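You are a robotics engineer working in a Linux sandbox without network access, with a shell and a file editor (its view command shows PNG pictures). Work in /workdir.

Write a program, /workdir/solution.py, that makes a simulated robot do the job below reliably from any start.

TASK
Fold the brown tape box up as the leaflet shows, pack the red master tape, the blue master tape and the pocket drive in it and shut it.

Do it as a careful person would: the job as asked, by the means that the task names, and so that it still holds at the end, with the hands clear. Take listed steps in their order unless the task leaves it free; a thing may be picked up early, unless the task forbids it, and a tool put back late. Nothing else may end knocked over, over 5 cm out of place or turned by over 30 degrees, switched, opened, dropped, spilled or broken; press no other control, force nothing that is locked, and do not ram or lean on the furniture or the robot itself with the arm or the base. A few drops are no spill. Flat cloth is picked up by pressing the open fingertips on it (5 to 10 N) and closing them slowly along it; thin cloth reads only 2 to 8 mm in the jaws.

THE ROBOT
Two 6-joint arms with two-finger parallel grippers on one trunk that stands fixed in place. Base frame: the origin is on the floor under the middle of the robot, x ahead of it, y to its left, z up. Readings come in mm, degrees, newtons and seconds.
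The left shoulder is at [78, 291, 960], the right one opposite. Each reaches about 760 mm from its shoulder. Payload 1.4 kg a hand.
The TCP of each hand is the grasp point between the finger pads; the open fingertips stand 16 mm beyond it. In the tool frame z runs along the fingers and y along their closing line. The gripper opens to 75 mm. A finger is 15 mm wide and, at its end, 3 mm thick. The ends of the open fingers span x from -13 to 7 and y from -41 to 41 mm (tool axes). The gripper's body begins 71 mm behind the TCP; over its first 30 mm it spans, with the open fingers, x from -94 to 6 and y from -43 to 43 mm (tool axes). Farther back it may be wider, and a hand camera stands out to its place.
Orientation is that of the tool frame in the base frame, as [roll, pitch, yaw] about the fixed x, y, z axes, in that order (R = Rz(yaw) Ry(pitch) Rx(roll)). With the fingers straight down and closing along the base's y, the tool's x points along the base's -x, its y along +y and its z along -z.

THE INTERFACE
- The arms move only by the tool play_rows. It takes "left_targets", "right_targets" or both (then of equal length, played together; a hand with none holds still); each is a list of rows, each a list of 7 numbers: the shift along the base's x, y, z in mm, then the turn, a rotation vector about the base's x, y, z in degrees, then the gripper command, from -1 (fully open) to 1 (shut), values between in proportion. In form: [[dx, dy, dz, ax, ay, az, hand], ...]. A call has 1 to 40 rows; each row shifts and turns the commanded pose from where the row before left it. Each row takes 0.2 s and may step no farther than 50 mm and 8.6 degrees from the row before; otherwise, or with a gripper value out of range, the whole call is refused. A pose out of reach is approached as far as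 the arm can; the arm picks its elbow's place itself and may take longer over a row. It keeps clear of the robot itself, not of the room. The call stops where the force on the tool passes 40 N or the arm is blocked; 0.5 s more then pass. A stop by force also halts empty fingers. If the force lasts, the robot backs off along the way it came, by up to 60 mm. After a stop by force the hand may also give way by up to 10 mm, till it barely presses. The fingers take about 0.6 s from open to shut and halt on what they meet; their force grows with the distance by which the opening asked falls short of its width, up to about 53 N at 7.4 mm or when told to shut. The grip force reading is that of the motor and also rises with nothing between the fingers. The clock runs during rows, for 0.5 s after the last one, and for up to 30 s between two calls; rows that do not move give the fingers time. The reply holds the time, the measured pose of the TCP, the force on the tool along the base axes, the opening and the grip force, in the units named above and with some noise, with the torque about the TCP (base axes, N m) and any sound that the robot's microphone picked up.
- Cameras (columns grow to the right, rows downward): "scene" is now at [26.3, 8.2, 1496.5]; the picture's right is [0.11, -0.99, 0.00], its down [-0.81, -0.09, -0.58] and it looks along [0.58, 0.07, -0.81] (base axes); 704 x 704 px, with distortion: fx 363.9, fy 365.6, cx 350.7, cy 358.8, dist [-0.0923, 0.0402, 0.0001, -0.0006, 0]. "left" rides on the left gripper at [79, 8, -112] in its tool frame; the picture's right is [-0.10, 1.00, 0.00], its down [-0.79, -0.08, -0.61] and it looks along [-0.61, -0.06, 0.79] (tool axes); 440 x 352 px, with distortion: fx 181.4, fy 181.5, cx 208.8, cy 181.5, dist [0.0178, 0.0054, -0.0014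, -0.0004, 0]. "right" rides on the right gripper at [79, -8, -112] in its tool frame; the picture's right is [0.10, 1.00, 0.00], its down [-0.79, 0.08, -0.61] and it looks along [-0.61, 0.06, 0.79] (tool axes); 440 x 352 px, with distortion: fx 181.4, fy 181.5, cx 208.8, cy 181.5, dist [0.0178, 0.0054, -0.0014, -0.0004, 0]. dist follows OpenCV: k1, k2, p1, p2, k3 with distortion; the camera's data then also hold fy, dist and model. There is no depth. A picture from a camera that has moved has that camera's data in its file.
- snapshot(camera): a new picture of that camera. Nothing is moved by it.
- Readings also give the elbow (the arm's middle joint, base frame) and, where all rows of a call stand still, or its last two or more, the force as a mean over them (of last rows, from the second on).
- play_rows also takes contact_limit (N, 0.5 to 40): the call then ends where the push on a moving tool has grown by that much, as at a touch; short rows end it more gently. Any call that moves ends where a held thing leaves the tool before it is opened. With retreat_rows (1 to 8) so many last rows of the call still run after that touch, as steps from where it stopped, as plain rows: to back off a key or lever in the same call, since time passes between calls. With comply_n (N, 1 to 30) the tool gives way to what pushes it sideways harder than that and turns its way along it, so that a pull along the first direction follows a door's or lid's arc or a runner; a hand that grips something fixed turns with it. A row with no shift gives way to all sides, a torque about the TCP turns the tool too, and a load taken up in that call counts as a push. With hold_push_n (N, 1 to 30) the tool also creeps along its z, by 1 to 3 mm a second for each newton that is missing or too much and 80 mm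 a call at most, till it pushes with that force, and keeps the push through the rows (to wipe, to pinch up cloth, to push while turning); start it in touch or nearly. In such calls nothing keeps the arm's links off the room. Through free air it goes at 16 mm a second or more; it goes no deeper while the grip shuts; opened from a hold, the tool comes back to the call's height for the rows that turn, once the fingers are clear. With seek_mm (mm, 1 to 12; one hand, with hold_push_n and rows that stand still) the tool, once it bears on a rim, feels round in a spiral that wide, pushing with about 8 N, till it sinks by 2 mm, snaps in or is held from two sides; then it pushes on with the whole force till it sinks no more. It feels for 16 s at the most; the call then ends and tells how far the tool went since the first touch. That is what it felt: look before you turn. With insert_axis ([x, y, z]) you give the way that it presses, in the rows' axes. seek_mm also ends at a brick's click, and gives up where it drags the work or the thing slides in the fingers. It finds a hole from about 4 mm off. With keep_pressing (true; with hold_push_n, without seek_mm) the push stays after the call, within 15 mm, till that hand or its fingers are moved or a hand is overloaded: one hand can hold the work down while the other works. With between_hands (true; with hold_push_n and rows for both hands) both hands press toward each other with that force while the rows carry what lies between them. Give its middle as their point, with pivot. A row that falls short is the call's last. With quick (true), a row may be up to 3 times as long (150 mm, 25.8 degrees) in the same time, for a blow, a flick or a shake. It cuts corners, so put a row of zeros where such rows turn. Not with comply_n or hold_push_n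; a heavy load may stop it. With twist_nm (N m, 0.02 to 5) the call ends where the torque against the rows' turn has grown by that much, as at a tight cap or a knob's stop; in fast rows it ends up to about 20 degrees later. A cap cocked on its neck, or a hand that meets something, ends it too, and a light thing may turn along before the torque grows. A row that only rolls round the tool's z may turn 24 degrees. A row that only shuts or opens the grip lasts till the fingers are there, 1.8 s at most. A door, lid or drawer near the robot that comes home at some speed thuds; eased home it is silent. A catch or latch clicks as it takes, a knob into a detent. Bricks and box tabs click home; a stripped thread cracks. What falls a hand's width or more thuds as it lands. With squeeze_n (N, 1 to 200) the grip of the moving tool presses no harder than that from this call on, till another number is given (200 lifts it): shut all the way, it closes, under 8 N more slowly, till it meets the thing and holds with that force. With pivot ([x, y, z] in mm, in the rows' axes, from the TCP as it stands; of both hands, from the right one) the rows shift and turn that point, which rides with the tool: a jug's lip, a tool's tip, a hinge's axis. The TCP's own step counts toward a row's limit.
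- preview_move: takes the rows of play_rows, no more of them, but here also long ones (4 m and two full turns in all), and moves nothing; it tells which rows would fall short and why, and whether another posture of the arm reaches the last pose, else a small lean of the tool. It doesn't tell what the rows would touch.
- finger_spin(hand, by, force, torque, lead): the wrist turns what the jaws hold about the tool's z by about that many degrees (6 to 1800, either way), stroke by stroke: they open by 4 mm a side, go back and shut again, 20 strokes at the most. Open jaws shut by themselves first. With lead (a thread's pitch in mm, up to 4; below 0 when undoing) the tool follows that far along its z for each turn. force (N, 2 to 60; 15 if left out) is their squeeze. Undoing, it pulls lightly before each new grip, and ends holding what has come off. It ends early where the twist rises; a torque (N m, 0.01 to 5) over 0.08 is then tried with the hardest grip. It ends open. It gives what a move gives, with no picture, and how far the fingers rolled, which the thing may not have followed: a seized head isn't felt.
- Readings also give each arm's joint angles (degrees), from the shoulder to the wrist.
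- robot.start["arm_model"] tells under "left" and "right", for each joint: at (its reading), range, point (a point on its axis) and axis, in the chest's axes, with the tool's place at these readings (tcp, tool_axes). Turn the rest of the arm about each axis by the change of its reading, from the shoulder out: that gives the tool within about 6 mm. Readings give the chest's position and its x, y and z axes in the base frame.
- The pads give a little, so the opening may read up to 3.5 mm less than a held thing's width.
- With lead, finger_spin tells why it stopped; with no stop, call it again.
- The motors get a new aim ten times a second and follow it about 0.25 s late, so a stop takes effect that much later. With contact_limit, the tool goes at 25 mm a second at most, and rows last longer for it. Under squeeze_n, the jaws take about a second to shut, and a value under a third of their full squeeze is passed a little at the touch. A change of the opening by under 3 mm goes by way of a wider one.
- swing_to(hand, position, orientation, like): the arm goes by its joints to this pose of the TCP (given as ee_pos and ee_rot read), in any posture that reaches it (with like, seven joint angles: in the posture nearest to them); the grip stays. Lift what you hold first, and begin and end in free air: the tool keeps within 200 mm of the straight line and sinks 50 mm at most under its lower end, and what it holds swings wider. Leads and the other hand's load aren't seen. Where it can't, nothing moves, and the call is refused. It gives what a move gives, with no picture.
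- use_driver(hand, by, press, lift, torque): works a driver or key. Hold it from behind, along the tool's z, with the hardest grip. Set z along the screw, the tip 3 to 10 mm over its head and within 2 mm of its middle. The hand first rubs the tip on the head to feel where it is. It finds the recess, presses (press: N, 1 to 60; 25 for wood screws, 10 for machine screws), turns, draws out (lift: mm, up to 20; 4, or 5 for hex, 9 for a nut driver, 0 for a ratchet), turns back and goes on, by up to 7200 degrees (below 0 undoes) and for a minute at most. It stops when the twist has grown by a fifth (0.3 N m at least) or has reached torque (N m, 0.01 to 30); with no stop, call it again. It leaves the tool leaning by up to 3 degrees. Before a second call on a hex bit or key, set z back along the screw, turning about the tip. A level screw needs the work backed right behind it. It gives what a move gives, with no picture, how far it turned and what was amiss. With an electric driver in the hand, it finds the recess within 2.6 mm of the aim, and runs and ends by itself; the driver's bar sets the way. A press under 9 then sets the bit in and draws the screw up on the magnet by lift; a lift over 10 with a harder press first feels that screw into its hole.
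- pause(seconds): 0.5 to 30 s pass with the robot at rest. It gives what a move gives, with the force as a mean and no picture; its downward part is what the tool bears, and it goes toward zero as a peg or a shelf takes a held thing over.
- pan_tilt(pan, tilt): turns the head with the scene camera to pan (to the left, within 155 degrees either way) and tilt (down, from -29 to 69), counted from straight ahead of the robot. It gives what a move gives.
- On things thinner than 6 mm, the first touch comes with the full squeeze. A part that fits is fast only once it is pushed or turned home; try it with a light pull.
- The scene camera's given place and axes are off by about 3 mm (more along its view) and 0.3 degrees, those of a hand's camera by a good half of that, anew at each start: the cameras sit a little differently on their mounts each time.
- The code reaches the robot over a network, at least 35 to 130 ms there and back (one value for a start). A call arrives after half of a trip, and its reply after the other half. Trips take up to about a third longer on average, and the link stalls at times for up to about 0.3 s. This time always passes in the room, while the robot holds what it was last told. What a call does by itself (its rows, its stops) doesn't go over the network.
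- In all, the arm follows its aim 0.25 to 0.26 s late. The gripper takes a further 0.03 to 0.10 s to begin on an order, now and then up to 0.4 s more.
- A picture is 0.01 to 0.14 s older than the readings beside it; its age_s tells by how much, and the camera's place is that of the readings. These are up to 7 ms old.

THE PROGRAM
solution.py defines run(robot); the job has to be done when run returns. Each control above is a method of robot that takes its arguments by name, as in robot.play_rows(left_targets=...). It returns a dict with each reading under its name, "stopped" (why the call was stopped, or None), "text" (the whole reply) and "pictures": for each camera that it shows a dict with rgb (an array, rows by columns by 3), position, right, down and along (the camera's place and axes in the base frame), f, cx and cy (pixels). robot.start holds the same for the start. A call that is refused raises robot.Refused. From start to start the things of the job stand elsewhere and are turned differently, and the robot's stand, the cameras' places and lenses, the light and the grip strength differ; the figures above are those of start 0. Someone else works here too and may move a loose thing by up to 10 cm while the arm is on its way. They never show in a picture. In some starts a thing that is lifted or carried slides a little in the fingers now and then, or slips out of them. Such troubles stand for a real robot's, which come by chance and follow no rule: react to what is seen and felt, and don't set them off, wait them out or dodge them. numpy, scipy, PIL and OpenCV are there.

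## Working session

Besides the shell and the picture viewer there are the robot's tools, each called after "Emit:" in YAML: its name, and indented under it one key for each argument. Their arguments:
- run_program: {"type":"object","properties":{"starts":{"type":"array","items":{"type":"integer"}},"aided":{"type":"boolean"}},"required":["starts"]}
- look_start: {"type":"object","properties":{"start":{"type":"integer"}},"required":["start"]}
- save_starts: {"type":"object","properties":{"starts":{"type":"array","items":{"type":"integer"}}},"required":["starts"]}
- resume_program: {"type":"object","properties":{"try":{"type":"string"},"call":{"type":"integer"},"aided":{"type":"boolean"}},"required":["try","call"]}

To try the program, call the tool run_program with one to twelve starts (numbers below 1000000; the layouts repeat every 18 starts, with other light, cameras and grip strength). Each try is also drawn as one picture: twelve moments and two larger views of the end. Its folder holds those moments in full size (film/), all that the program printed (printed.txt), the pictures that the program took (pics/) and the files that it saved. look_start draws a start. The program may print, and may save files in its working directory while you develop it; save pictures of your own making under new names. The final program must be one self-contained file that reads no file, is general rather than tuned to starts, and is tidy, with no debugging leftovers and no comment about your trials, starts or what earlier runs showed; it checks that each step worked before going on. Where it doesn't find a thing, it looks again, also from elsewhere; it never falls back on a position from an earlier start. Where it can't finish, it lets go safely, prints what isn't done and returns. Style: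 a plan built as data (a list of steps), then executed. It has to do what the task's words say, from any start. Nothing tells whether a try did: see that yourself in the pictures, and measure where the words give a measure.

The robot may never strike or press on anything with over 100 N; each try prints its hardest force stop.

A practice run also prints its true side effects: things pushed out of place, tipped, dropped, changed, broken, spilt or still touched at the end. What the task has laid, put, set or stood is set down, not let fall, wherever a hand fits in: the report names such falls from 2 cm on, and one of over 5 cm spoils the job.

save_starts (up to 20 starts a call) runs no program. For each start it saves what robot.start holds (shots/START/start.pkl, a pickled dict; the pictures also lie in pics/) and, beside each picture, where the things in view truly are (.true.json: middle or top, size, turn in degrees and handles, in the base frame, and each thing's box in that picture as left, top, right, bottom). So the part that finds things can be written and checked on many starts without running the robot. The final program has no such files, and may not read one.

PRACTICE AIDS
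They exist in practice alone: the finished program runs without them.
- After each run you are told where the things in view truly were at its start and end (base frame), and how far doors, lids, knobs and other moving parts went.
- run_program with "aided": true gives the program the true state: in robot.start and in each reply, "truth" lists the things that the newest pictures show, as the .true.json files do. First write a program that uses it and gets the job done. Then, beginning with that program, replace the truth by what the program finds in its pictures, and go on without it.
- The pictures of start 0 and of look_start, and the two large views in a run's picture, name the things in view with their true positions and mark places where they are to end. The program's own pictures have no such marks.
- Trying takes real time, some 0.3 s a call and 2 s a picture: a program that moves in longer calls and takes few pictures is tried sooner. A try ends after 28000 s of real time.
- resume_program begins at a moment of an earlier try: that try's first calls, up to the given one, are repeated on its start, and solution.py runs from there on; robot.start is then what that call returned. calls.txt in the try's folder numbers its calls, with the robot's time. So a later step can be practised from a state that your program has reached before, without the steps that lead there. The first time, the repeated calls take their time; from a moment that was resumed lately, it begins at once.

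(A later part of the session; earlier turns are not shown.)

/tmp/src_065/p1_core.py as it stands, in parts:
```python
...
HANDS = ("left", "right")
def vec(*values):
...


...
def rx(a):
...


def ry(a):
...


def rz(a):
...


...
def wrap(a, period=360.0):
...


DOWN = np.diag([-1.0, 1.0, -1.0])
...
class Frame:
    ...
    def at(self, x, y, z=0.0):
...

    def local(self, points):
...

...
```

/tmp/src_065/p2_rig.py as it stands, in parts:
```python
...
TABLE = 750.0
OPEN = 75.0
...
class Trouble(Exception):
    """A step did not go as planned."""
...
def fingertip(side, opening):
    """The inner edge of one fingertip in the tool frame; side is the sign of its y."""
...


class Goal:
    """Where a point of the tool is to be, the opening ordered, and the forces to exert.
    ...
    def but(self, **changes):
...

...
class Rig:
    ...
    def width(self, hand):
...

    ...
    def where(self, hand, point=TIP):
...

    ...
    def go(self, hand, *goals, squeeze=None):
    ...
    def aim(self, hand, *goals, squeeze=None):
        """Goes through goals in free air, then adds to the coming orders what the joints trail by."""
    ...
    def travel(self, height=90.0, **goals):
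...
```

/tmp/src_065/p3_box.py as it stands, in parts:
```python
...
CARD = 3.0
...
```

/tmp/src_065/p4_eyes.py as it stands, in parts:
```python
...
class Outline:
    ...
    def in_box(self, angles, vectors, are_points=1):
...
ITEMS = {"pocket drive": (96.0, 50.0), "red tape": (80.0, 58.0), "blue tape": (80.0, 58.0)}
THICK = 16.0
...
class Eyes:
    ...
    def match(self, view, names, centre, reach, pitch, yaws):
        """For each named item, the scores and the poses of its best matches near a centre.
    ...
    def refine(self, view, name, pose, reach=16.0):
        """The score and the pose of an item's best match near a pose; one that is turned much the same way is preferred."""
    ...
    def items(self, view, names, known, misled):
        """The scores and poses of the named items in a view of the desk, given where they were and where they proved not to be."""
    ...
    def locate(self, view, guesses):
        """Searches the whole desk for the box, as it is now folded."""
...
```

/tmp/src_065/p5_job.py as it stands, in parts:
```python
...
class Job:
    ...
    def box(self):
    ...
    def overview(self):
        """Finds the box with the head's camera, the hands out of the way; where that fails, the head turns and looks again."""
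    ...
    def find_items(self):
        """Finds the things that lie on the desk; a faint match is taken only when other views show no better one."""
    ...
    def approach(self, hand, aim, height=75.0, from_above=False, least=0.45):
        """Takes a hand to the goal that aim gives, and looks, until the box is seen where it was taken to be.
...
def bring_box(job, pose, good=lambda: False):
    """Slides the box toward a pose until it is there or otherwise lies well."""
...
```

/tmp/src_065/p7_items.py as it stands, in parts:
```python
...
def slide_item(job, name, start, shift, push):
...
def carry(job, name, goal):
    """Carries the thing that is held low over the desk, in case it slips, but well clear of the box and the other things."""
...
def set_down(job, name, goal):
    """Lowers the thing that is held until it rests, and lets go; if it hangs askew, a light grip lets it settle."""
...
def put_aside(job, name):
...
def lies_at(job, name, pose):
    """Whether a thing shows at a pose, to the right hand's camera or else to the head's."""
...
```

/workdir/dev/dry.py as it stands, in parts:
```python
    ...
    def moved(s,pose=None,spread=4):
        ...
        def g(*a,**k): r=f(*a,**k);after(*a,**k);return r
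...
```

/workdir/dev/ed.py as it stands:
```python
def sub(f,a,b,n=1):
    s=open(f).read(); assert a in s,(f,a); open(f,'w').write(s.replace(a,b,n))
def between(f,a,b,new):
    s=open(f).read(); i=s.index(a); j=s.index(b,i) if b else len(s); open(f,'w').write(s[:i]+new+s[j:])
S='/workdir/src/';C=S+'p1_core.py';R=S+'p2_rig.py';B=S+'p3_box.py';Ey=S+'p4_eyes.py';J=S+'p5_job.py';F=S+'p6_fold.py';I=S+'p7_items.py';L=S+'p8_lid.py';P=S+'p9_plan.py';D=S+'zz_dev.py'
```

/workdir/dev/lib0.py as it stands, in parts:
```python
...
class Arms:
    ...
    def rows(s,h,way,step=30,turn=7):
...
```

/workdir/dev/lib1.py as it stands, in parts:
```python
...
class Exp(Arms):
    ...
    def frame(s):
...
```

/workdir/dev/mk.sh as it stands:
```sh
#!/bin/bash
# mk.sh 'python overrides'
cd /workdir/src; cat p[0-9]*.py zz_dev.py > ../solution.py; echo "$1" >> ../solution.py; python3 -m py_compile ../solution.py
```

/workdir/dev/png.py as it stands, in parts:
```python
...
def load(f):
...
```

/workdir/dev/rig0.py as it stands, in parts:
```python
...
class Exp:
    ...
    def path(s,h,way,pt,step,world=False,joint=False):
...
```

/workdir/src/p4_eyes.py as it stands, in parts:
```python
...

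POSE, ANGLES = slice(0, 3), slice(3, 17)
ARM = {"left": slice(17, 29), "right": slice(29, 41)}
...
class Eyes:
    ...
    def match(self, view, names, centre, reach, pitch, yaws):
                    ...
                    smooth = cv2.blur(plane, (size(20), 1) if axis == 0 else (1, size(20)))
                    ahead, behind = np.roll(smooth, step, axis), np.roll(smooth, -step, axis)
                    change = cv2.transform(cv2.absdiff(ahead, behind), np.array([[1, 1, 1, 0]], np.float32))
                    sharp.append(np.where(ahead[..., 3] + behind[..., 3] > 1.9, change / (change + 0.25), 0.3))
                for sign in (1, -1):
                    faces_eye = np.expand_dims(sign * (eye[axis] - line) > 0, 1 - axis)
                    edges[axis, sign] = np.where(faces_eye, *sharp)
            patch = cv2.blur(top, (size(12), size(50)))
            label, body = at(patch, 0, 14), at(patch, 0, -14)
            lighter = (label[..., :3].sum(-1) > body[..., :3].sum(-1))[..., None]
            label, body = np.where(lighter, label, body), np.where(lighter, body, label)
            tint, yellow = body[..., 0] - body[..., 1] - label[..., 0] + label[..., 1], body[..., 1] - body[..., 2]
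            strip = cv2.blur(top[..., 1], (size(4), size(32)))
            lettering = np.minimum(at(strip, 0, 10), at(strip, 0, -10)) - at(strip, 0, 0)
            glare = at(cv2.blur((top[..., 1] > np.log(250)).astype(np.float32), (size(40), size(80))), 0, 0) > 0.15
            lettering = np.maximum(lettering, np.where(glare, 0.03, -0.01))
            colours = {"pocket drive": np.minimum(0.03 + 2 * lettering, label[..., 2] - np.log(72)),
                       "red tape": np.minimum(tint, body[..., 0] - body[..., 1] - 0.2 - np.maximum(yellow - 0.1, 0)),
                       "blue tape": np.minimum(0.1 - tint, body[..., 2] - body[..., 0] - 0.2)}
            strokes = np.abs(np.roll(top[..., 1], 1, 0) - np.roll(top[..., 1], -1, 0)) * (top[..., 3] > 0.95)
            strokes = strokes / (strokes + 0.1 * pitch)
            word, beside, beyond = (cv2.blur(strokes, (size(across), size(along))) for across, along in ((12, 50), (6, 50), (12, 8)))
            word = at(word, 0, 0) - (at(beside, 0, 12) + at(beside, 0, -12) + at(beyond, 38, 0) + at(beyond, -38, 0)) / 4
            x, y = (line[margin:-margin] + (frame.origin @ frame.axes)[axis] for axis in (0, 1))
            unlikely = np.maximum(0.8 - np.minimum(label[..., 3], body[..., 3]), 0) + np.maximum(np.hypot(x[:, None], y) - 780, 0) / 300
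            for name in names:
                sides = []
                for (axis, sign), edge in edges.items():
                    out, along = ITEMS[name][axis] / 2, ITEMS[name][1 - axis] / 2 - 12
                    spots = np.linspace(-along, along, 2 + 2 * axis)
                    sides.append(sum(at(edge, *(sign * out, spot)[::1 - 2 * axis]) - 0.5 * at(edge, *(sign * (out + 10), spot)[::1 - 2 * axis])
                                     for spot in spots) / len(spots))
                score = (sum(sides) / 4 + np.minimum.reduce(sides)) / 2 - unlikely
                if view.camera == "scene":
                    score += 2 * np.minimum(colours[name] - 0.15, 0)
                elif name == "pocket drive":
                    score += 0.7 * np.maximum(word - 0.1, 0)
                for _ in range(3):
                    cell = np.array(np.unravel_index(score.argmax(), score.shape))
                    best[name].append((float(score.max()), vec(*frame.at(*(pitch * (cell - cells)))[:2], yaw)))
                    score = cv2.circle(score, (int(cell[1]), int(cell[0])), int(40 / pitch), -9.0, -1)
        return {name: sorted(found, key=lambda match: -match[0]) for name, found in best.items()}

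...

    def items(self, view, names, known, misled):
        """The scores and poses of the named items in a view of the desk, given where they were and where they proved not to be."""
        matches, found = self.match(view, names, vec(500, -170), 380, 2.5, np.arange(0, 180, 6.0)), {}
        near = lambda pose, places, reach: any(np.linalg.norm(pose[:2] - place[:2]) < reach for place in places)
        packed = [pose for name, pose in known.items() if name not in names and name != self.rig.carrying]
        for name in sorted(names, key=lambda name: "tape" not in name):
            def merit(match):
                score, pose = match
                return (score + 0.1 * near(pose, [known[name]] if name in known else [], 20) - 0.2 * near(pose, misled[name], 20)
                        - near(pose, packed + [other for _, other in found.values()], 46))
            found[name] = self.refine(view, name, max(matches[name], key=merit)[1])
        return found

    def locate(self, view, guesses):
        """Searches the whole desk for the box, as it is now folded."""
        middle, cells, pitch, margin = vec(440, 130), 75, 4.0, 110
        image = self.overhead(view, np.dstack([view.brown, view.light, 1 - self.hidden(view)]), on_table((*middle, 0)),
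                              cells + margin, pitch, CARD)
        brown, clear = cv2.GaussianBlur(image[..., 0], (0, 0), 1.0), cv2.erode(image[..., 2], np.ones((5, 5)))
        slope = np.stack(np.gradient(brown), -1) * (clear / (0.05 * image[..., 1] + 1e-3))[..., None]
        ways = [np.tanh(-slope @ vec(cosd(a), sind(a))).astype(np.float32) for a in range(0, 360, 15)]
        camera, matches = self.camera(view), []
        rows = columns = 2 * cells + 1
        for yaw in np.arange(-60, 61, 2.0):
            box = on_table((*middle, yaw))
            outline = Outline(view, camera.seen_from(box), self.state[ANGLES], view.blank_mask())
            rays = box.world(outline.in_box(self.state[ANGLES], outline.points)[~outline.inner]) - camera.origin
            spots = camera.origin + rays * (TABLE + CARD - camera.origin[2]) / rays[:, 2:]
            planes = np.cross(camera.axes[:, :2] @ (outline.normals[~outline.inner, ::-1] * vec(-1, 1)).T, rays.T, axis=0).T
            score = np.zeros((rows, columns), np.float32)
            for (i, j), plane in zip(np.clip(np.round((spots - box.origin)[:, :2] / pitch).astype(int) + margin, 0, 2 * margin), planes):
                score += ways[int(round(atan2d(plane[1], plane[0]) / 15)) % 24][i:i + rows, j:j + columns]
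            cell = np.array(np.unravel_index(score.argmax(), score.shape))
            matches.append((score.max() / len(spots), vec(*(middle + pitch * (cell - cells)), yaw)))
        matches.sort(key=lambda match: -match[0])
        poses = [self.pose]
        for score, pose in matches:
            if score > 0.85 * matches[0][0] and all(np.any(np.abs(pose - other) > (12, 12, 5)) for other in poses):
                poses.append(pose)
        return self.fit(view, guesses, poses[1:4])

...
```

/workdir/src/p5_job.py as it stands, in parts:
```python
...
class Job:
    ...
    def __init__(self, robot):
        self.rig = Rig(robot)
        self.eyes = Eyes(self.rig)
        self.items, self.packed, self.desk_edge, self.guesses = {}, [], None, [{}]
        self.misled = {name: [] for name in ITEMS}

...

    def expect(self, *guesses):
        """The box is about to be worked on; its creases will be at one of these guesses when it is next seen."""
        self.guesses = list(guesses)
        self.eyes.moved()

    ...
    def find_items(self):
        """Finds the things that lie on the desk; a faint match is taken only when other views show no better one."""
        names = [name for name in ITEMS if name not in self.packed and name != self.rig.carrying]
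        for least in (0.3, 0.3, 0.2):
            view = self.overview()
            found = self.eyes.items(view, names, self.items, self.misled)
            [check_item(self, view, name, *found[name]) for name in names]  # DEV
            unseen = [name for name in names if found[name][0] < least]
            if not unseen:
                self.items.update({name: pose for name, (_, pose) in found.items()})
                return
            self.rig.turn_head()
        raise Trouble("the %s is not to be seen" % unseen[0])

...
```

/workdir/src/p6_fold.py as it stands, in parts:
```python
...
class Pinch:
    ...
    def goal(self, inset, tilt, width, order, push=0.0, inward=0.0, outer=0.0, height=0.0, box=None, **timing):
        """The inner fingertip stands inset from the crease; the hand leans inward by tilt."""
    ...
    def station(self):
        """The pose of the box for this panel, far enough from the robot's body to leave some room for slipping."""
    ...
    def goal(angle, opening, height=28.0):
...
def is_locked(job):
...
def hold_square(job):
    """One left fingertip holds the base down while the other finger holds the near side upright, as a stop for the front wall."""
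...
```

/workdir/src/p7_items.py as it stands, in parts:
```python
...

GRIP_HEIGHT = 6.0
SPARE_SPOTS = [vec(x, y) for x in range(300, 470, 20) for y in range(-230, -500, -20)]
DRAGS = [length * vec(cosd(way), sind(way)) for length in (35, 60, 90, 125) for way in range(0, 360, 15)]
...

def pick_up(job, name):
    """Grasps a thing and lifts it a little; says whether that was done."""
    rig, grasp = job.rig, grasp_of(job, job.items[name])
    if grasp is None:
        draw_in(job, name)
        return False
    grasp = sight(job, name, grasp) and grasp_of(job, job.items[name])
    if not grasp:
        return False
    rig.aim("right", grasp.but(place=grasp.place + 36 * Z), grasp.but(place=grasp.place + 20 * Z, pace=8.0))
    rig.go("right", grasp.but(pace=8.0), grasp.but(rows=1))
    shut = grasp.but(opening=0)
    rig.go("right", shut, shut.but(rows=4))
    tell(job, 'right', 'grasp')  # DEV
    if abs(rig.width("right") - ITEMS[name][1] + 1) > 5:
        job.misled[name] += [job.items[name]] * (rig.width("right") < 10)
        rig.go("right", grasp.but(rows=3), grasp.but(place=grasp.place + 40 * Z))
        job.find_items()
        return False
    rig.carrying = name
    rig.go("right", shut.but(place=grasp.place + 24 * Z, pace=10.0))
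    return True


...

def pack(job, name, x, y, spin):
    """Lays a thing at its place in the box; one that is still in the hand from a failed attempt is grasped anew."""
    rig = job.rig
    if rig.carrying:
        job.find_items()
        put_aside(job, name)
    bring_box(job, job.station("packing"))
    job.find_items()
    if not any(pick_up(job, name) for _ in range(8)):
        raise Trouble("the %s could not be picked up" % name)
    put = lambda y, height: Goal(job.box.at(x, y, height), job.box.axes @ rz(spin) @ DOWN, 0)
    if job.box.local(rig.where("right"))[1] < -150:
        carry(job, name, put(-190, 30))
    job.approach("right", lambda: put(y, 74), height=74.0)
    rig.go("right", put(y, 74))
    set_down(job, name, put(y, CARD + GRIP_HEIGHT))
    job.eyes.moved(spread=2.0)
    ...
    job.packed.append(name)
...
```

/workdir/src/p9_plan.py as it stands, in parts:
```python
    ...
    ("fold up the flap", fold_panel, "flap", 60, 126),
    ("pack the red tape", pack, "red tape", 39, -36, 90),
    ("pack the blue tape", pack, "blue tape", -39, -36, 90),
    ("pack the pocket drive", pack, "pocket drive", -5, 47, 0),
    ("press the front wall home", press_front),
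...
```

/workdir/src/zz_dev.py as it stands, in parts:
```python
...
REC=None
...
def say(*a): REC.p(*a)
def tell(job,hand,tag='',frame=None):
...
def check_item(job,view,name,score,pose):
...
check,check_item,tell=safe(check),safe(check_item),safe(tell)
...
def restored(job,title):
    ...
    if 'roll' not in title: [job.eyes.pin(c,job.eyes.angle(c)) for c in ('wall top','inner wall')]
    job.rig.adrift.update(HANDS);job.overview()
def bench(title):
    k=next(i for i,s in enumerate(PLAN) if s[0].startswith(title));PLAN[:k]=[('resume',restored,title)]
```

View /workdir/pics/a.png

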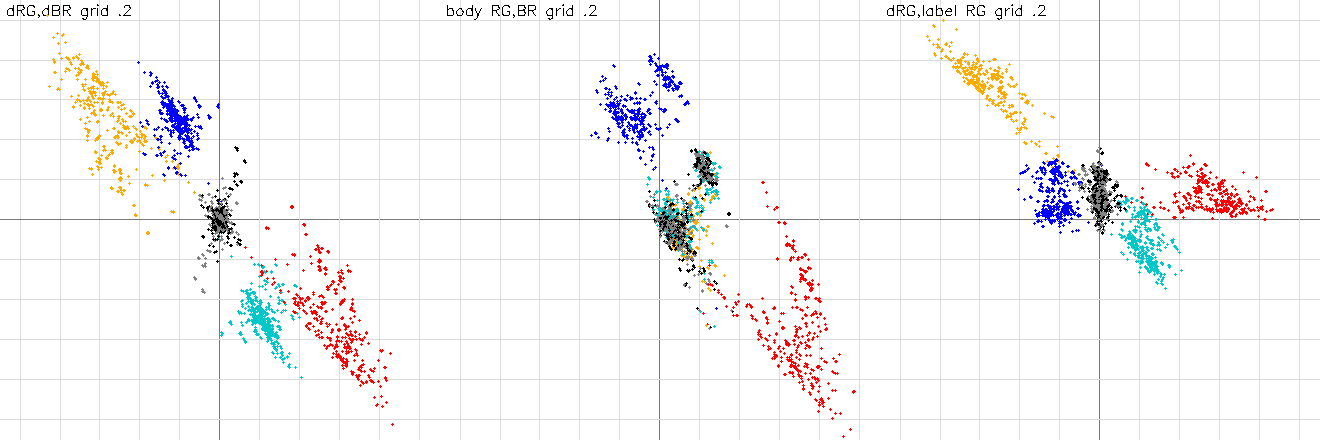

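```bash
cd /workdir; python3 - <<'E'
import sys;sys.path.insert(0,'dev')
from ed import *
between(Ey,"            label, body = at(patch, 0, 14)","            strip = cv2.blur",'''            red, green, blue, shown = np.moveaxis([at(patch, 0, 14), at(patch, 0, -14)], -1, 0)
            redness, blueness = red - green, green + blue - 2 * red
''')
between(Ey,'            colours = {"pocket drive"',"            strokes = np.abs(",'''            colours = {"pocket drive": (0.03 + 2 * lettering, blue.max(0) - np.log(72), 0.27 - np.ptp(redness, 0),
                                        0.4 - blueness.max(0), 0.55 - redness.max(0)),
                       "red tape": (np.ptp(redness, 0), (redness - 0.2 - np.maximum(green - blue - 0.1, 0)).max(0), 0.4 - blueness.max(0)),
                       "blue tape": (np.ptp(blueness, 0) / 2, blueness.max(0) - 0.15, (blue - red).max(0) - 0.15, 0.5 - redness.max(0))}
''')
sub(Ey,"np.maximum(0.8 - np.minimum(label[..., 3], body[..., 3]), 0)","np.maximum(0.8 - shown.min(0), 0)")
sub(Ey,"np.minimum(colours[name] - 0.15, 0)","np.minimum(np.minimum.reduce(colours[name]) - 0.15, 0)")
between(Ey,"    def items(self","    def locate(",'''    def items(self, view, names, known, misled, packed=()):
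        """The scores and poses of the named items that together fit a view of the desk best.

        It helps to know where they were and where they proved not to be; a packed one is near where it was, seen or not.
        """
        matches, options = self.match(view, names, vec(500, -170), 380, 2.5, np.arange(0, 180, 6.0)), []
        near = lambda pose, places, reach: any(np.linalg.norm(pose[:2] - place[:2]) < reach for place in places)
        for name in names:
            was = [known[name]] if name in known else []
            rated = [(score + 0.1 * near(pose, was, 20) - 0.2 * near(pose, misled[name], 20), pose) for score, pose in matches[name]]
            if name in packed:
                rated = [(0.45, known[name])] + [(merit, pose) for merit, pose in rated if near(pose, was, 60)]
            options.append([])
            for merit, pose in sorted(rated, key=lambda option: -option[0]):
                if len(options[-1]) < 12 and not near(pose, [other for _, other in options[-1]], 12):
                    options[-1].append((merit, pose))

        def together(choice):
            clashes = sum(near(a, [b], 46) for (_, a), (_, b) in itertools.combinations(choice, 2))
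            return sum(merit for merit, _ in choice) - clashes
        return {name: self.refine(view, name, pose, 10.0)
                for name, (_, pose) in zip(names, max(itertools.product(*options), key=together)) if name not in packed}

''')
E
python3 dev/its2.py new;  python3 dev/png.py runs/068_start199/pics/{1238,558}_scene.png runs/068_start198/pics/{1138,645}_scene.png
```

```text
138 views
red tape score [0.41, 0.45, 0.51, 0.64] far 5 off 11 turned 0
blue tape score [0.43, 0.5, 0.51, 0.63] far 0 off 7 turned 0
pocket drive score [0.38, 0.42, 0.45, 0.55] far 2 off 2 turned 6
((59, 111), 519) red tape 0.47 [398. -18.  91.] [-32.   1.   1.]
((59, 116), 92) pocket drive 0.42 [499.  84. 110.] [ -7. 166.   3.]
((59, 121), 584) red tape 0.42 [396. -91.  89.] [-35.   3.   1.]
((59, 122), 566) red tape 0.57 [388. -18.  91.] [-44.   2.   6.]
((59, 123), 604) pocket drive 0.38 [ 370. -145.   16.] [ -21. -138.   16.]
((62, 160), 648) red tape 0.44 [ 443. -135.    2.] [  5. -42. -89.]
((64, 4), 598) red tape 0.44 [ 452. -122.   98.] [ 19. -26.  10.]
runs/068_start199/pics/1238_scene.png 0.8s
  pocket drive [('0.68', [381.0, -355.0, 126.0], '0.67'), ('0.36', [507.0, 153.0, 78.0], '0.36'), ('0.35', [492.0, 67.0, 84.0], '0.34'), ('0.35', [503.0, -116.0, 120.0], '0.34')]
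  red tape [('0.57', [440.0, -15.0, 90.0], '0.63'), ('0.41', [450.0, -60.0, 0.0], '0.41'), ('0.25', [377.0, -357.0, 120.0], '0.27'), ('0.24', [404.0, -46.0, 114.0], '0.25')]
  blue tape [('0.48', [462.0, -255.0, 0.0], '0.50'), ('0.28', [411.0, -241.0, 72.0], '0.25'), ('0.28', [462.0, -224.0, 156.0], '0.26'), ('0.06', [377.0, -357.0, 120.0], '0.02')]
runs/068_start199/pics/558_scene.png 0.7s
  pocket drive [('0.66', [402.0, -338.0, 0.0], '0.65'), ('0.40', [457.0, -272.0, 144.0], '0.42'), ('0.36', [503.0, 153.0, 54.0], '0.35'), ('0.35', [505.0, -126.0, 126.0], '0.34')]
  red tape [('0.62', [310.0, -222.0, 78.0], '0.68'), ('0.36', [259.0, -220.0, 96.0], '0.35'), ('0.32', [290.0, -250.0, 12.0], '0.31'), ('0.31', [351.0, -225.0, 102.0], '0.30')]
  blue tape [('0.42', [455.0, -234.0, 162.0], '0.50'), ('0.33', [422.0, -230.0, 0.0], '0.35'), ('0.32', [465.0, -201.0, 150.0], '0.34'), ('0.24', [406.0, -201.0, 54.0], '0.20')]
runs/068_start198/pics/1138_scene.png 0.8s
  pocket drive [('0.47', [470.0, -290.0, 174.0], '0.49'), ('0.43', [501.0, -42.0, 84.0], '0.41'), ('0.43', [428.0, 0.0, 0.0], '0.48'), ('0.40', [471.0, -49.0, 138.0], '0.34')]
  red tape [('0.54', [465.0, -12.0, 90.0], '0.51'), ('0.48', [455.0, -55.0, 0.0], '0.48'), ('0.40', [486.0, -47.0, 24.0], '0.41'), ('0.39', [434.0, -5.0, 150.0], '0.33')]
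  blue tape [('0.51', [410.0, -15.0, 90.0], '0.53'), ('0.41', [418.0, -49.0, 138.0], '0.53'), ('0.32', [371.0, -21.0, 102.0], '0.25'), ('0.16', [396.0, 16.0, 42.0], '0.30')]
runs/068_start198/pics/645_scene.png 0.8s
  pocket drive [('0.51', [350.0, -25.0, 90.0], '0.56'), ('0.47', [464.0, -332.0, 6.0], '0.45'), ('0.41', [398.0, -55.0, 0.0], '0.36'), ('0.40', [450.0, -4.0, 174.0], '0.37')]
  red tape [('0.55', [450.0, -18.0, 90.0], '0.47'), ('0.43', [445.0, -58.0, 6.0], '0.49'), ('0.42', [407.0, -59.0, 144.0], '0.40'), ('0.38', [417.0, -26.0, 126.0], '0.37')]
  blue tape [('0.59', [380.0, -18.0, 90.0], '0.65'), ('0.43', [372.0, -58.0, 0.0], '0.45'), ('0.21', [388.0, 14.0, 66.0], '0.33'), ('0.18', [466.0, -333.0, 24.0], '0.15')]
```

```bash
cd /workdir; python3 - <<'E'
import sys;sys.path.insert(0,'dev')
from ed import *
sub(Ey,"POSE, ANGLES = slice",'''
def corners(size, pose):
    return cv2.boxPoints(((float(pose[0]), float(pose[1])), tuple(map(float, size)), float(pose[2])))


def overlap(outline, other):
    """The area that two convex outlines share."""
    return cv2.intersectConvexConvex(outline, other)[0]


POSE, ANGLES = slice''')
between(Ey,"            options.append([])","    def locate(",'''            options.append([])
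            for merit, pose in sorted(rated, key=lambda option: -option[0]):
                if len(options[-1]) < 12 and not near(pose, [option[1] for option in options[-1]], 12):
                    options[-1].append((merit, pose, corners(ITEMS[name], pose)))

        def together(choice):
            shared = [overlap(a[2], b[2]) for a, b in itertools.combinations(choice, 2)]
            return sum(option[0] for option in choice) - sum(max(0, area - 400) for area in shared) / 2500
        return {name: self.refine(view, name, option[1], 10.0)
                for name, option in zip(names, max(itertools.product(*options), key=together)) if name not in packed}

''')
sub(J,'''        self.items, self.packed, self.desk_edge, self.guesses = {}, [], None, [{}]''','''        self.items, self.packed, self.desk_edge, self.guesses = {}, {}, None, [{}]''')
between(J,"        names = [name for name in ITEMS if name not in self.packed","            if not unseen:",'''        names = [name for name in ITEMS if name != self.rig.carrying]
        for least in (0.3, 0.3, 0.2):
            view = self.overview()
            self.items.update({name: self.on_desk(pose) for name, pose in self.packed.items()})
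            found = self.eyes.items(view, names, self.items, self.misled, self.packed)
            [check_item(self, view, name, *found[name]) for name in found]  # DEV
            unseen = [name for name, (score, _) in found.items() if score < least]
''')
sub(J,"    def expect(self, *guesses):",'''    def in_box(self, name):
        """The pose of a thing in the box's frame."""
        x, y, yaw = self.items[name]
        return vec(*self.box.local(vec(x, y, TABLE))[:2], yaw - self.eyes.pose[2])

    def on_desk(self, pose):
        """A pose in the box's frame, told in the base frame."""
        return vec(*self.box.at(*pose[:2])[:2], pose[2] + self.eyes.pose[2])

    def expect(self, *guesses):''')
sub(I,"GRIP_HEIGHT = 6.0\n",'''PLACES = {"red tape": (39, -36, 90), "blue tape": (-39, -36, 90), "pocket drive": (-5, 47, 0)}
JAWS = (28, 90)         # the room that the open fingers need
GRIP_HEIGHT = 6.0
''')
sub(I,'''    if not grasp:
        return False
    rig.aim(''','''    if not grasp or hemmed_in(job, name):
        return False
    rig.aim(''')
sub(I,'''[job.items[name]] * (rig.width("right") < 10)''','''[job.items[name]] * (rig.width("right") < ITEMS[name][1])''')
sub(I,"def pick_up(job, name):",'''def has_room(outline, others, half):
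    """Whether an outline keeps within half of the box's middle, and clear of other outlines."""
    return bool(np.all(np.abs(outline) < half)) and all(overlap(outline, other) < 20 for other in others)


def is_inside(job, name):
    return is_locked(job) and np.abs(job.in_box(name)[:2]).max() < 85


def hemmed_in(job, name):
    """Whether a thing lies in the box with no room for the fingers beside it."""
    packed = [corners(ITEMS[other], pose) for other, pose in job.packed.items()]
    return is_inside(job, name) and not has_room(corners(JAWS, job.in_box(name)), packed, 88)


def lies_well(job, name):
    """Whether a thing in the box leaves room for the lid's wings and flap, and for the things that are still to come."""
    later = [corners(ITEMS[other] + vec(0, 16), PLACES[other]) for other in ITEMS if other != name and other not in job.packed]
    return has_room(corners(ITEMS[name], job.in_box(name)), later, 84)


def pick_up(job, name):''')
between(I,"def pack(job, name, x, y, spin):",None,'''def lay_in(job, name):
    """Sets the thing that is held down at its place in the box."""
    rig, (x, y, spin) = job.rig, PLACES[name]
    put = lambda y, height: Goal(job.box.at(x, y, height), job.box.axes @ rz(spin) @ DOWN, 0)
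    if job.box.local(rig.where("right"))[1] < -150:
        carry(job, name, put(-190, 30))
    job.items[name] = job.on_desk(PLACES[name])
    job.approach("right", lambda: put(y, 74), height=74.0)
    rig.go("right", put(y, 74))
    dev_slip(job, name, put(y, CARD + GRIP_HEIGHT))  # DEV
    set_down(job, name, put(y, CARD + GRIP_HEIGHT))
    job.eyes.moved(spread=2.0)
    job.items[name] = job.on_desk(PLACES[name])
    if not lies_at(job, name, job.items[name]):
        raise Trouble("the %s is not to be seen in the box" % name)


def nudge(job, name):
    """Presses a fingertip on a thing in the box and drags it to its place."""
    start = Goal(vec(*job.items[name][:2], TABLE + CARD + THICK), job.box.axes @ DOWN, 0)
    job.rig.travel(right=start.but(place=start.place + 56 * Z))
    job.eyes.moved()
    slide_item(job, name, start, (job.on_desk(PLACES[name]) - job.items[name])[:2], 12.0)


def pack(job, name):
    """Lays a thing in the box. One that slipped is grasped anew; if the fingers have no room for that, it is slid into place."""
    if job.rig.carrying:
        job.find_items()
        put_aside(job, name)
    slipped_in = is_inside(job, name)
    bring_box(job, job.station("packing"))
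    job.find_items()
    for _ in range(8):
        if pick_up(job, name):
            lay_in(job, name)
            break
        if hemmed_in(job, name) and not slipped_in:
            job.misled[name].append(job.items[name])
            job.find_items()
        elif hemmed_in(job, name):
            say('  hemmed in', job.in_box(name), lies_well(job, name))  # DEV
            if lies_well(job, name):
                break
            nudge(job, name)
    else:
        raise Trouble("the %s could not be picked up" % name)
    job.packed[name] = job.in_box(name)
    say('  packed', name, [np.r_[(rz(-REC.truth['']['yaw']) @ (vec(*t['centre']) - REC.truth['']['centre'])), wrap(t['yaw'] - REC.truth['']['yaw'], 180)].round() for t in REC.items] if REC.truth else '')  # DEV
''')
sub(P,'"red tape", 39, -36, 90)','"red tape")');sub(P,'"blue tape", -39, -36, 90)','"blue tape")');sub(P,'"pocket drive", -5, 47, 0)','"pocket drive")')
open(D,'a').write('''SLIP={}
def dev_slip(job,name,goal):
    if name not in SLIP: return
    dx,dy,da=SLIP.pop(name);g=goal.but(place=goal.place+job.box.axes@vec(dx,dy,0),axes=rz(da)@goal.axes)
    job.rig.go('right',goal.but(place=goal.place+6*Z,pace=14.),g.but(place=g.place+6*Z,pace=8.));set_down(job,name,g);raise Trouble('DEV slip')
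''')
sub(D,"    job.rig.adrift.update(HANDS);job.overview()\n","    job.rig.adrift.update(HANDS);job.overview()\n    if 'pack' in title: job.find_items()\n")
E
grep -n "packed" src/p[5-9]*.py | grep -v DEV | cut -c1-170; python3 dev/its2.py new; cat dev/dry.py | head -40
```

```text
src/p5_job.py:11:        self.items, self.packed, self.desk_edge, self.guesses = {}, {}, None, [{}]
src/p5_job.py:62:            self.items.update({name: self.on_desk(pose) for name, pose in self.packed.items()})
src/p5_job.py:63:            found = self.eyes.items(view, names, self.items, self.misled, self.packed)
src/p7_items.py:25:    lacks += [112 - np.linalg.norm(spot - pose[:2]) for other, pose in job.items.items() if other != name and other not in job.packed]
src/p7_items.py:131:    packed = [corners(ITEMS[other], pose) for other, pose in job.packed.items()]
src/p7_items.py:132:    return is_inside(job, name) and not has_room(corners(JAWS, job.in_box(name)), packed, 88)
src/p7_items.py:137:    later = [corners(ITEMS[other] + vec(0, 16), PLACES[other]) for other in ITEMS if other != name and other not in job.packed]
src/p7_items.py:264:    job.packed[name] = job.in_box(name)
src/p9_plan.py:54:    print("The box is folded, packed and shut.")
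138 views
red tape score [0.41, 0.45, 0.51, 0.64] far 4 off 10 turned 0
blue tape score [0.43, 0.5, 0.51, 0.63] far 0 off 7 turned 0
pocket drive score [0.38, 0.42, 0.45, 0.55] far 2 off 2 turned 6
((59, 111), 519) red tape 0.47 [398. -18.  91.] [-32.   1.   1.]
((59, 116), 92) pocket drive 0.42 [499.  84. 110.] [ -7. 166.   3.]
((59, 122), 566) red tape 0.57 [388. -18.  91.] [-44.   2.   6.]
((59, 123), 604) pocket drive 0.38 [ 370. -145.   16.] [ -21. -138.   16.]
((62, 160), 648) red tape 0.44 [ 443. -135.    2.] [  5. -42. -89.]
((64, 4), 598) red tape 0.44 [ 452. -122.   98.] [ 19. -26.  10.]
import pickle,json,os,sys,types,numpy as np
os.makedirs('/tmp/dry',exist_ok=True);os.chdir('/tmp/dry')
EDGE={9:150,**{s:200 for s in(1,2,8,11,12,14)},4:250,16:250,6:350,17:350}
def one(S):
    M=types.ModuleType('sol');G=M.__dict__
    exec(compile(open('/workdir/solution.py').read(),'solution.py','exec'),G);vec=G['vec']
    T=json.load(open(f'/workdir/shots/{S}/pics/000_scene.true.json'))['things']
    b=[t for t in T if t['name']=='brown tape box'][0];its=sorted([t for t in T if 'box' not in t['name']],key=lambda t:'drive' not in t['name'])
    W=dict(pose=vec(*b['centre'][:2],b['yaw']),items={n:vec(*t['centre'][:2],t['yaw']) for n,t in zip(G['ITEMS'],its)},held=None,ang={});notes=[]
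    for n in G['ITEMS']: W['items'].setdefault(n,vec(500,-200,0))
    class Mock:
        class Refused(Exception):pass
        def __init__(s):
            s.start=pickle.load(open(f'/workdir/shots/{S}/start.pkl','rb'))
            s.P={h:list(G['forward'](h,np.array(s.start[h+'_joint angles'])[[0,1,3,4,5,6]])[:2]) for h in('left','right')};s.o=dict(s.start,stopped=None,text='')
        def play_rows(s,**k):
            o=dict(s.o)
            for h in('left','right'):
                rows=k.get(h+'_targets') or []
                for r in rows:
                    assert len(rows)<=40 and np.linalg.norm(r[:3])<=50 and np.linalg.norm(r[3:6])<=8.6 and abs(r[6])<=1,r
                    s.P[h]=[s.P[h][0]+r[:3],G['turn'](r[3:6])@s.P[h][1]];q,e=G['inverse'](h,*s.P[h])
                    o[h+'_joint angles']=[*q[:2],0,*q[2:]];o[h+'_grip_width']=max(2.,37.5*(1-r[6]))
                    if h=='right' and r[6]==1 and W['held']: o[h+'_grip_width']=G['ITEMS'][W['held']][1]
            o['time']+=.2*max(len(k.get(h+'_targets') or []) for h in('left','right'))+.6;s.o=o;return dict(o)
        def swing_to(s,hand,position,orientation,like=None):
            s.P[hand]=[np.array(position),G['Rotation'].from_euler('xyz',orientation,degrees=True).as_matrix()];return s.play_rows(**{hand+'_targets':[[0]*6+[1-s.o[hand+'_grip_width']/37.5]]})
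        def pause(s,seconds):s.o['time']+=seconds;return dict(s.o)
        def pan_tilt(s,**k):return dict(s.o)
        def snapshot(s,camera):return dict(pictures={camera:s.start['pictures'][camera]},time=s.o['time'])
    E=G['Eyes']
    def fit(s,v,g=({},),**k):
        s.state[:3]=W['pose']
        for crease,a in g[0].items(): s.folded(crease,W['ang'].get(crease,a))
        return True
    E.fit=E.locate=fit;E.take=lambda s,c:types.SimpleNamespace(camera=c);E.desk_edge=lambda s,v:EDGE.get(S,300)
    om=E.moved
    def moved(s,pose=None,spread=4):
        if pose is not None: W['pose']=pose.copy()
    E.moved=moved
```

```bash
cd /workdir; cat dev/clk.py | head -30; python3 - <<'E'
import pickle,glob,re
for f in sorted(glob.glob('/workdir/runs/06[0-7]_*/log.pkl')):
    L=pickle.load(open(f,'rb'));t=open(f[:-3]+'txt').read()
    heads=[(int(n),s) for n,s in re.findall(r'#(\d+) ===== (\w+ \w+ \w+ ?\w*)',t)]
    if len(heads)<13: continue
    cl=[]
    for i,(n,k,o) in enumerate(L):
        c=str(o.get('heard')).count('click')
        if c: cl.append('%s%s'%([s for m,s in heads if m<=i][-1].split()[0][:3],'' if c==1 else c)+('' if n=='play_rows' else n[:2])+str(i-[m for m,s in heads if m<=i][-1]))
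    wt=re.findall(r'WT=(\d+)',t);iw=re.findall(r'IW=(\d+)',t)
    print(f.split('/')[-2],cl,'WT',wt[-2:],'IW',iw[-1:],'shuts',len(re.findall(r'#\d+ shut r',t)),end=' | \n')
E
```

```text
import pickle,glob,sys,numpy as np
for f in sorted(sum([glob.glob('/workdir/runs/%s_*/log.pkl'%a) for a in sys.argv[1:]],[])):
    L=pickle.load(open(f,'rb'));cur={};out=[];mx=0
    for n,(name,k,o) in enumerate(L):
        T={t['name'].replace('brown tape box','').strip():t for t in o.get('truth') or []}
        for q in ('wall top','inner wall','front wall'):
            if q in T: cur[q]=T[q]['now']
        mx=max(mx,cur.get('wall top',0))
        h=str(o.get('heard'))
        if 'click' in h: out.append('#%d x%d(%.0f/%.0f/%.0f)'%(n,h.count('click'),cur['front wall'],cur['wall top'],cur['inner wall']))
    print(f.split('/')[-2],'end %.0f/%.0f/%.0f max %.0f'%(cur.get('front wall',0),cur.get('wall top',0),cur.get('inner wall',0),mx),' '.join(out))
061_start135 ['rol253'] WT ['88', '86'] IW ['93'] shuts 3 | 
061_start144 ['rol242'] WT ['90', '88'] IW ['92'] shuts 2 | 
061_start145 ['rol256'] WT ['91', '89'] IW ['90'] shuts 2 | 
061_start146 ['rol258'] WT ['91', '89'] IW ['91'] shuts 2 | 
061_start147 ['rol249'] WT ['76', '74'] IW ['104'] shuts 3 | 
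061_start148 ['rol262'] WT ['83', '85'] IW ['94'] shuts 3 | 
061_start149 ['rol252'] WT ['93', '91'] IW ['89'] shuts 2 | 
061_start150 ['rol242'] WT ['91', '89'] IW ['91'] shuts 2 | 
061_start151 ['rol243'] WT ['90', '88'] IW ['92'] shuts 2 | 
061_start152 ['rol249'] WT ['85', '87'] IW ['94'] shuts 2 | 
061_start154 ['rol244'] WT ['86', '85'] IW ['95'] shuts 3 | 
061_start155 ['rol262'] WT ['94', '92'] IW ['88'] shuts 2 | 
062_start147 ['rol291'] WT ['90', '89'] IW ['90'] shuts 2 | 
062_start156 ['rol2180'] WT ['91', '89'] IW ['90'] shuts 10 | 
062_start157 ['rol257'] WT ['93', '91'] IW ['89'] shuts 2 | 
062_start158 ['rol244'] WT ['85', '91'] IW ['90'] shuts 2 | 
062_start159 ['rol241'] WT ['89', '87'] IW ['92'] shuts 2 | 
062_start160 ['rol248'] WT ['95', '92'] IW ['87'] shuts 2 | 
062_start161 ['rol284'] WT ['92', '90'] IW ['90'] shuts 2 | 
062_start162 ['rol295'] WT ['86', '90'] IW ['90'] shuts 2 | 
064_start1 ['rol250'] WT ['92', '90'] IW ['90'] shuts 2 | 
064_start3 ['rol251'] WT ['92', '90'] IW ['90'] shuts 3 | 
064_start4 ['rol254'] WT ['86', '88'] IW ['93'] shuts 2 | 
064_start6 ['rol293'] WT ['91', '89'] IW ['90'] shuts 2 | 
064_start7 ['rol253'] WT ['86', '84'] IW ['94'] shuts 2 | 
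064_start8 ['rol248'] WT ['91', '89'] IW ['91'] shuts 2 | 
067_start185 ['rol253'] WT ['94', '92'] IW ['88'] shuts 2 | 
067_start193 ['rol250'] WT ['91', '89'] IW ['91'] shuts 2 | 
```

```bash
cd /workdir; python3 - <<'E'
import pickle,glob,re
K=['right side','left side','right front ear','left front ear','front wall','wall top','inner wall']
for f in ['061_start147','061_start148','061_start145','064_start7']:
    L=pickle.load(open('/workdir/runs/%s/log.pkl'%f,'rb'));t=open('/workdir/runs/%s/log.txt'%f).read()
    marks=[(int(n),s) for n,s in re.findall(r'#(\d+) (hinge|d1[5-9]\d|shut|top|off|square|follow\S*)',t)]
    cur={};S={}
    for n,(name,k,o) in enumerate(L):
        for q in o.get('truth') or []:
            if 'now' in q: cur[q['name'].replace('brown tape box','').strip()]=q['now']
        S[n]=[round(cur.get(k,0)) for k in K]
    print(f,K if '147' in f else '')
    a=[n for n,s in marks if s=='square'][0];b=[n for n,s in marks if s=='off'][0]
    last=None
    for n in list(range(a,b+22)):
        if last is None or max(abs(x-y) for x,y in zip(S[n],last))>(3 if n>b-9 else 14) or dict(marks).get(n) in('top','shut'): print('  ',n,dict(marks).get(n,''),S[n],'click' if 'click' in str(L[n][2].get('heard')) else '');last=S[n]
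E
```

```text
061_start147 ['right side', 'left side', 'right front ear', 'left front ear', 'front wall', 'wall top', 'inner wall']
   247 square [85, 92, 85, 86, 6, 3, 2] 
   248  [84, 92, 88, 89, 80, 6, 5] 
   253  [84, 92, 92, 90, 91, 28, 12] 
   255 d154 [84, 92, 96, 98, 91, 56, 11] 
   259 d193 [87, 92, 94, 90, 89, 72, 35] 
   261  [88, 92, 89, 90, 88, 78, 68] 
   263  [88, 92, 90, 90, 88, 78, 84] 
   266 shut [89, 92, 90, 90, 90, 68, 112] 
   268  [89, 92, 90, 90, 90, 74, 106] 
   270 shut [89, 92, 90, 90, 90, 76, 104] 
   274 shut [89, 92, 90, 90, 90, 80, 100] click
   289 top [89, 92, 90, 90, 90, 79, 100] 
061_start148 
   210 square [81, 92, 86, 85, 6, 3, 3] 
   211  [80, 91, 88, 89, 82, 6, 5] 
   216  [80, 91, 94, 104, 91, 14, 9] 
   218  [80, 91, 96, 110, 91, 32, 11] 
   219  [80, 91, 98, 110, 91, 47, 11] 
   222 d168 [84, 91, 100, 109, 91, 62, 13] 
   229 d185 [87, 91, 100, 100, 91, 77, 15] 
   231  [90, 91, 93, 92, 90, 98, 20] 
   235  [90, 91, 91, 91, 90, 99, 42] 
   238  [90, 91, 90, 90, 90, 98, 59] 
   241 shut [89, 91, 90, 90, 90, 78, 88] 
   244  [88, 91, 90, 90, 90, 70, 109] 
   245 shut [88, 91, 90, 90, 90, 72, 109] 
   246  [89, 91, 90, 90, 90, 77, 103] 
   249 shut [89, 91, 90, 90, 90, 83, 98] 
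   262 top [89, 91, 90, 90, 90, 84, 95] 
061_start145 
   292 square [86, 91, 86, 86, 6, 3, 2] 
   293  [85, 91, 89, 89, 84, 6, 5] 
   299  [85, 90, 100, 106, 91, 23, 11] 
   301  [85, 90, 101, 106, 91, 44, 11] 
   302 d154 [85, 90, 100, 106, 91, 61, 11] 
   308 d197 [90, 91, 93, 92, 91, 96, 12] 
   309  [90, 91, 92, 92, 90, 98, 27] 
   314  [90, 91, 90, 90, 90, 97, 46] 
   318  [90, 91, 90, 90, 90, 97, 61] 
   321 shut [88, 91, 90, 90, 90, 71, 109] 
   322  [89, 91, 90, 90, 90, 76, 104] 
   323  [89, 91, 90, 90, 90, 80, 101] click
   325 shut [89, 91, 90, 90, 90, 83, 98] 
   340 top [89, 91, 90, 90, 89, 88, 92] 
064_start7 
   258 square [84, 92, 86, 86, 6, 3, 2] 
   259  [84, 92, 88, 89, 80, 6, 6] 
   265  [83, 92, 99, 108, 91, 22, 11] 
   267 d157 [83, 92, 99, 109, 91, 53, 11] 
   270 d179 [85, 92, 98, 90, 90, 67, 18] 
   272 d195 [86, 92, 95, 90, 90, 70, 34] 
   273  [87, 92, 92, 90, 89, 74, 50] 
   280  [89, 92, 91, 90, 90, 89, 62] 
   283  [89, 92, 90, 90, 90, 90, 69] 
   285 shut [88, 92, 90, 90, 90, 70, 110] 
   286  [89, 92, 90, 90, 90, 76, 104] 
   289 shut [89, 92, 90, 90, 90, 82, 98] click
   304 top [89, 92, 90, 90, 90, 84, 96] 
```

```bash
cd /workdir; cat > dev/near.py <<'E'
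import pickle,glob,re,sys
K=['right side','left side','right front ear','left front ear','front wall','wall top','inner wall'];rows=[]
for f in sorted(sum([glob.glob('/workdir/runs/%s_*/log.pkl'%a) for a in sys.argv[1:]],[])):
    L=pickle.load(open(f,'rb'));cur={};first=None;mx=0;sq=None
    for n,(name,k,o) in enumerate(L):
        for q in o.get('truth') or []:
            if 'now' in q: cur[q['name'].replace('brown tape box','').strip()]=q['now']
        s=[cur.get(k,0) for k in K]
        if sq is None and s[4]>75 and s[5]<40: sq=(s[1],o.get('left_grip_width'))
        if first is None and s[4]>80 and s[5]+s[6]>100: first=s
        if s[4]>80: mx=max(mx,s[5])
        if s[6]>95: break
    if first and sq: rows.append((first[5],f.split('/')[-2],first,mx,sq))
for _,t,s,mx,sq in sorted(rows): print(t[:3]+'/'+t[9:],'sides %.1f %.1f ears %.0f %.0f FW %.0f WT %.0f IW %.0f'%tuple(s),'max %.0f'%mx,'sq',sq)
E
python3 dev/near.py 059 060 061 062 063 064 067 | awk 'NR<=22 || NR%3==0'
```

```text
064/7 sides 86.5 91.8 ears 95 90 FW 90 WT 70 IW 34 max 92 sq (91.8, 58.3)
061/144 sides 86.6 91.7 ears 94 90 FW 90 WT 70 IW 38 max 97 sq (91.8, 55.7)
060/138 sides 86.5 91.8 ears 95 90 FW 90 WT 71 IW 32 max 90 sq (91.9, 55.6)
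062/159 sides 86.4 91.8 ears 95 90 FW 90 WT 71 IW 30 max 97 sq (91.9, 58.0)
061/151 sides 86.5 91.8 ears 95 90 FW 90 WT 71 IW 30 max 97 sq (91.9, 55.0)
059/121 sides 86.6 91.8 ears 94 90 FW 90 WT 71 IW 34 max 75 sq (91.9, 54.5)
062/161 sides 87.3 91.7 ears 89 90 FW 84 WT 72 IW 43 max 98 sq (91.8, 58.7)
063/13 sides 86.8 91.8 ears 94 90 FW 90 WT 72 IW 34 max 95 sq (91.9, 57.9)
059/111 sides 87.2 91.7 ears 93 90 FW 90 WT 72 IW 48 max 78 sq (91.9, 56.8)
061/147 sides 86.8 91.7 ears 94 90 FW 89 WT 72 IW 35 max 80 sq (91.9, 57.0)
067/185 sides 87.6 91.8 ears 92 90 FW 90 WT 72 IW 28 max 97 sq (91.9, 54.4)
060/128 sides 87.9 91.7 ears 91 90 FW 89 WT 73 IW 29 max 98 sq (91.9, 56.4)
061/154 sides 86.8 91.8 ears 94 90 FW 89 WT 73 IW 32 max 96 sq (91.7, 56.0)
059/115 sides 87.3 91.6 ears 93 90 FW 89 WT 73 IW 49 max 76 sq (91.9, 52.3)
060/114 sides 86.8 91.7 ears 94 90 FW 89 WT 73 IW 33 max 98 sq (91.9, 54.8)
062/147 sides 88.0 91.8 ears 100 90 FW 89 WT 74 IW 28 max 98 sq (91.5, 53.9)
060/133 sides 87.4 91.7 ears 92 90 FW 89 WT 74 IW 30 max 98 sq (91.9, 58.0)
060/118 sides 87.1 91.6 ears 94 90 FW 89 WT 74 IW 28 max 75 sq (91.9, 56.0)
060/131 sides 87.3 91.6 ears 93 90 FW 89 WT 76 IW 34 max 98 sq (91.4, 54.9)
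059/125 sides 89.8 90.8 ears 99 99 FW 91 WT 86 IW 16 max 98 sq (91.1, 54.8)
063/12 sides 90.0 90.7 ears 98 98 FW 91 WT 87 IW 18 max 98 sq (91.0, 52.4)
059/108 sides 90.2 91.4 ears 98 97 FW 91 WT 89 IW 13 max 97 sq (91.5, 54.0)
060/126 sides 89.2 90.5 ears 91 90 FW 89 WT 91 IW 22 max 98 sq (91.8, 56.2)
062/156 sides 89.8 90.6 ears 94 93 FW 91 WT 93 IW 22 max 98 sq (90.7, 52.8)
061/155 sides 90.1 91.5 ears 94 92 FW 91 WT 95 IW 23 max 98 sq (91.4, 54.4)
063/10 sides 90.5 90.8 ears 94 93 FW 91 WT 96 IW 11 max 98 sq (90.9, 51.9)
060/109 sides 90.3 90.5 ears 93 90 FW 90 WT 96 IW 13 max 98 sq (90.5, 56.2)
062/162 sides 91.4 91.0 ears 95 90 FW 90 WT 97 IW 11 max 99 sq (91.5, 54.7)
059/116 sides 90.9 90.9 ears 94 94 FW 91 WT 98 IW 12 max 98 sq (90.6, 54.6)
059/118 sides 90.5 91.5 ears 93 92 FW 91 WT 98 IW 12 max 99 sq (91.6, 51.8)
064/8 sides 90.8 91.0 ears 94 94 FW 91 WT 98 IW 12 max 98 sq (90.9, 55.3)
059/106 sides 91.2 91.2 ears 94 94 FW 91 WT 98 IW 18 max 98 sq (91.3, 54.9)
063/147 sides 90.4 91.0 ears 92 90 FW 90 WT 98 IW 24 max 98 sq (91.0, 54.6)
064/6 sides 90.3 91.1 ears 92 92 FW 90 WT 98 IW 19 max 98 sq (91.0, 57.4)
060/137 sides 90.6 91.5 ears 93 93 FW 91 WT 98 IW 23 max 98 sq (91.6, 56.0)
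```

```bash
cd /workdir; python3 - <<'E'
import sys;sys.path.insert(0,'dev')
from ed import *
between(F,'def hold_square(job):','def raise_front','''def hold_square(job):
    """One left fingertip holds the base down while the other finger holds the near side upright, as a stop for the front wall.

    That side must not lean in, or the wall's top lands on its corner.
    """
    def goal(height, width, push=0.0, tilt=0.0, **timing):
        axes = job.box.axes @ ry(-tilt) @ rx(-18) @ rz(-90) @ DOWN
        inner = fingertip(np.sign(axes[:, 1] @ job.box.axes[:, 0]), width)
        return Goal(job.box.at(-35, 45, height), axes, width, inner, [(inner, -push * Z)], **timing)
    job.approach("left", lambda: goal(72, OPEN), least=0.33)
    job.rig.go("left", goal(72, OPEN), goal(12, OPEN, pace=16.0), goal(1, OPEN, pace=6.0), goal(1, OPEN, 22, rows=4))
    job.rig.go("left", *[goal(1, 58, 22, tilt, rows=4).but(opening=46) for tilt in (0, TILT)], squeeze=8)
    tell(job, 'left', 'square')  # DEV


''')
E
dev/mk.sh 'OVERRIDE=0;GO_ON=False;bench("roll");STOP=2;ATTEMPTS=1;TILT=2.0'
```

```text
(no output)
```

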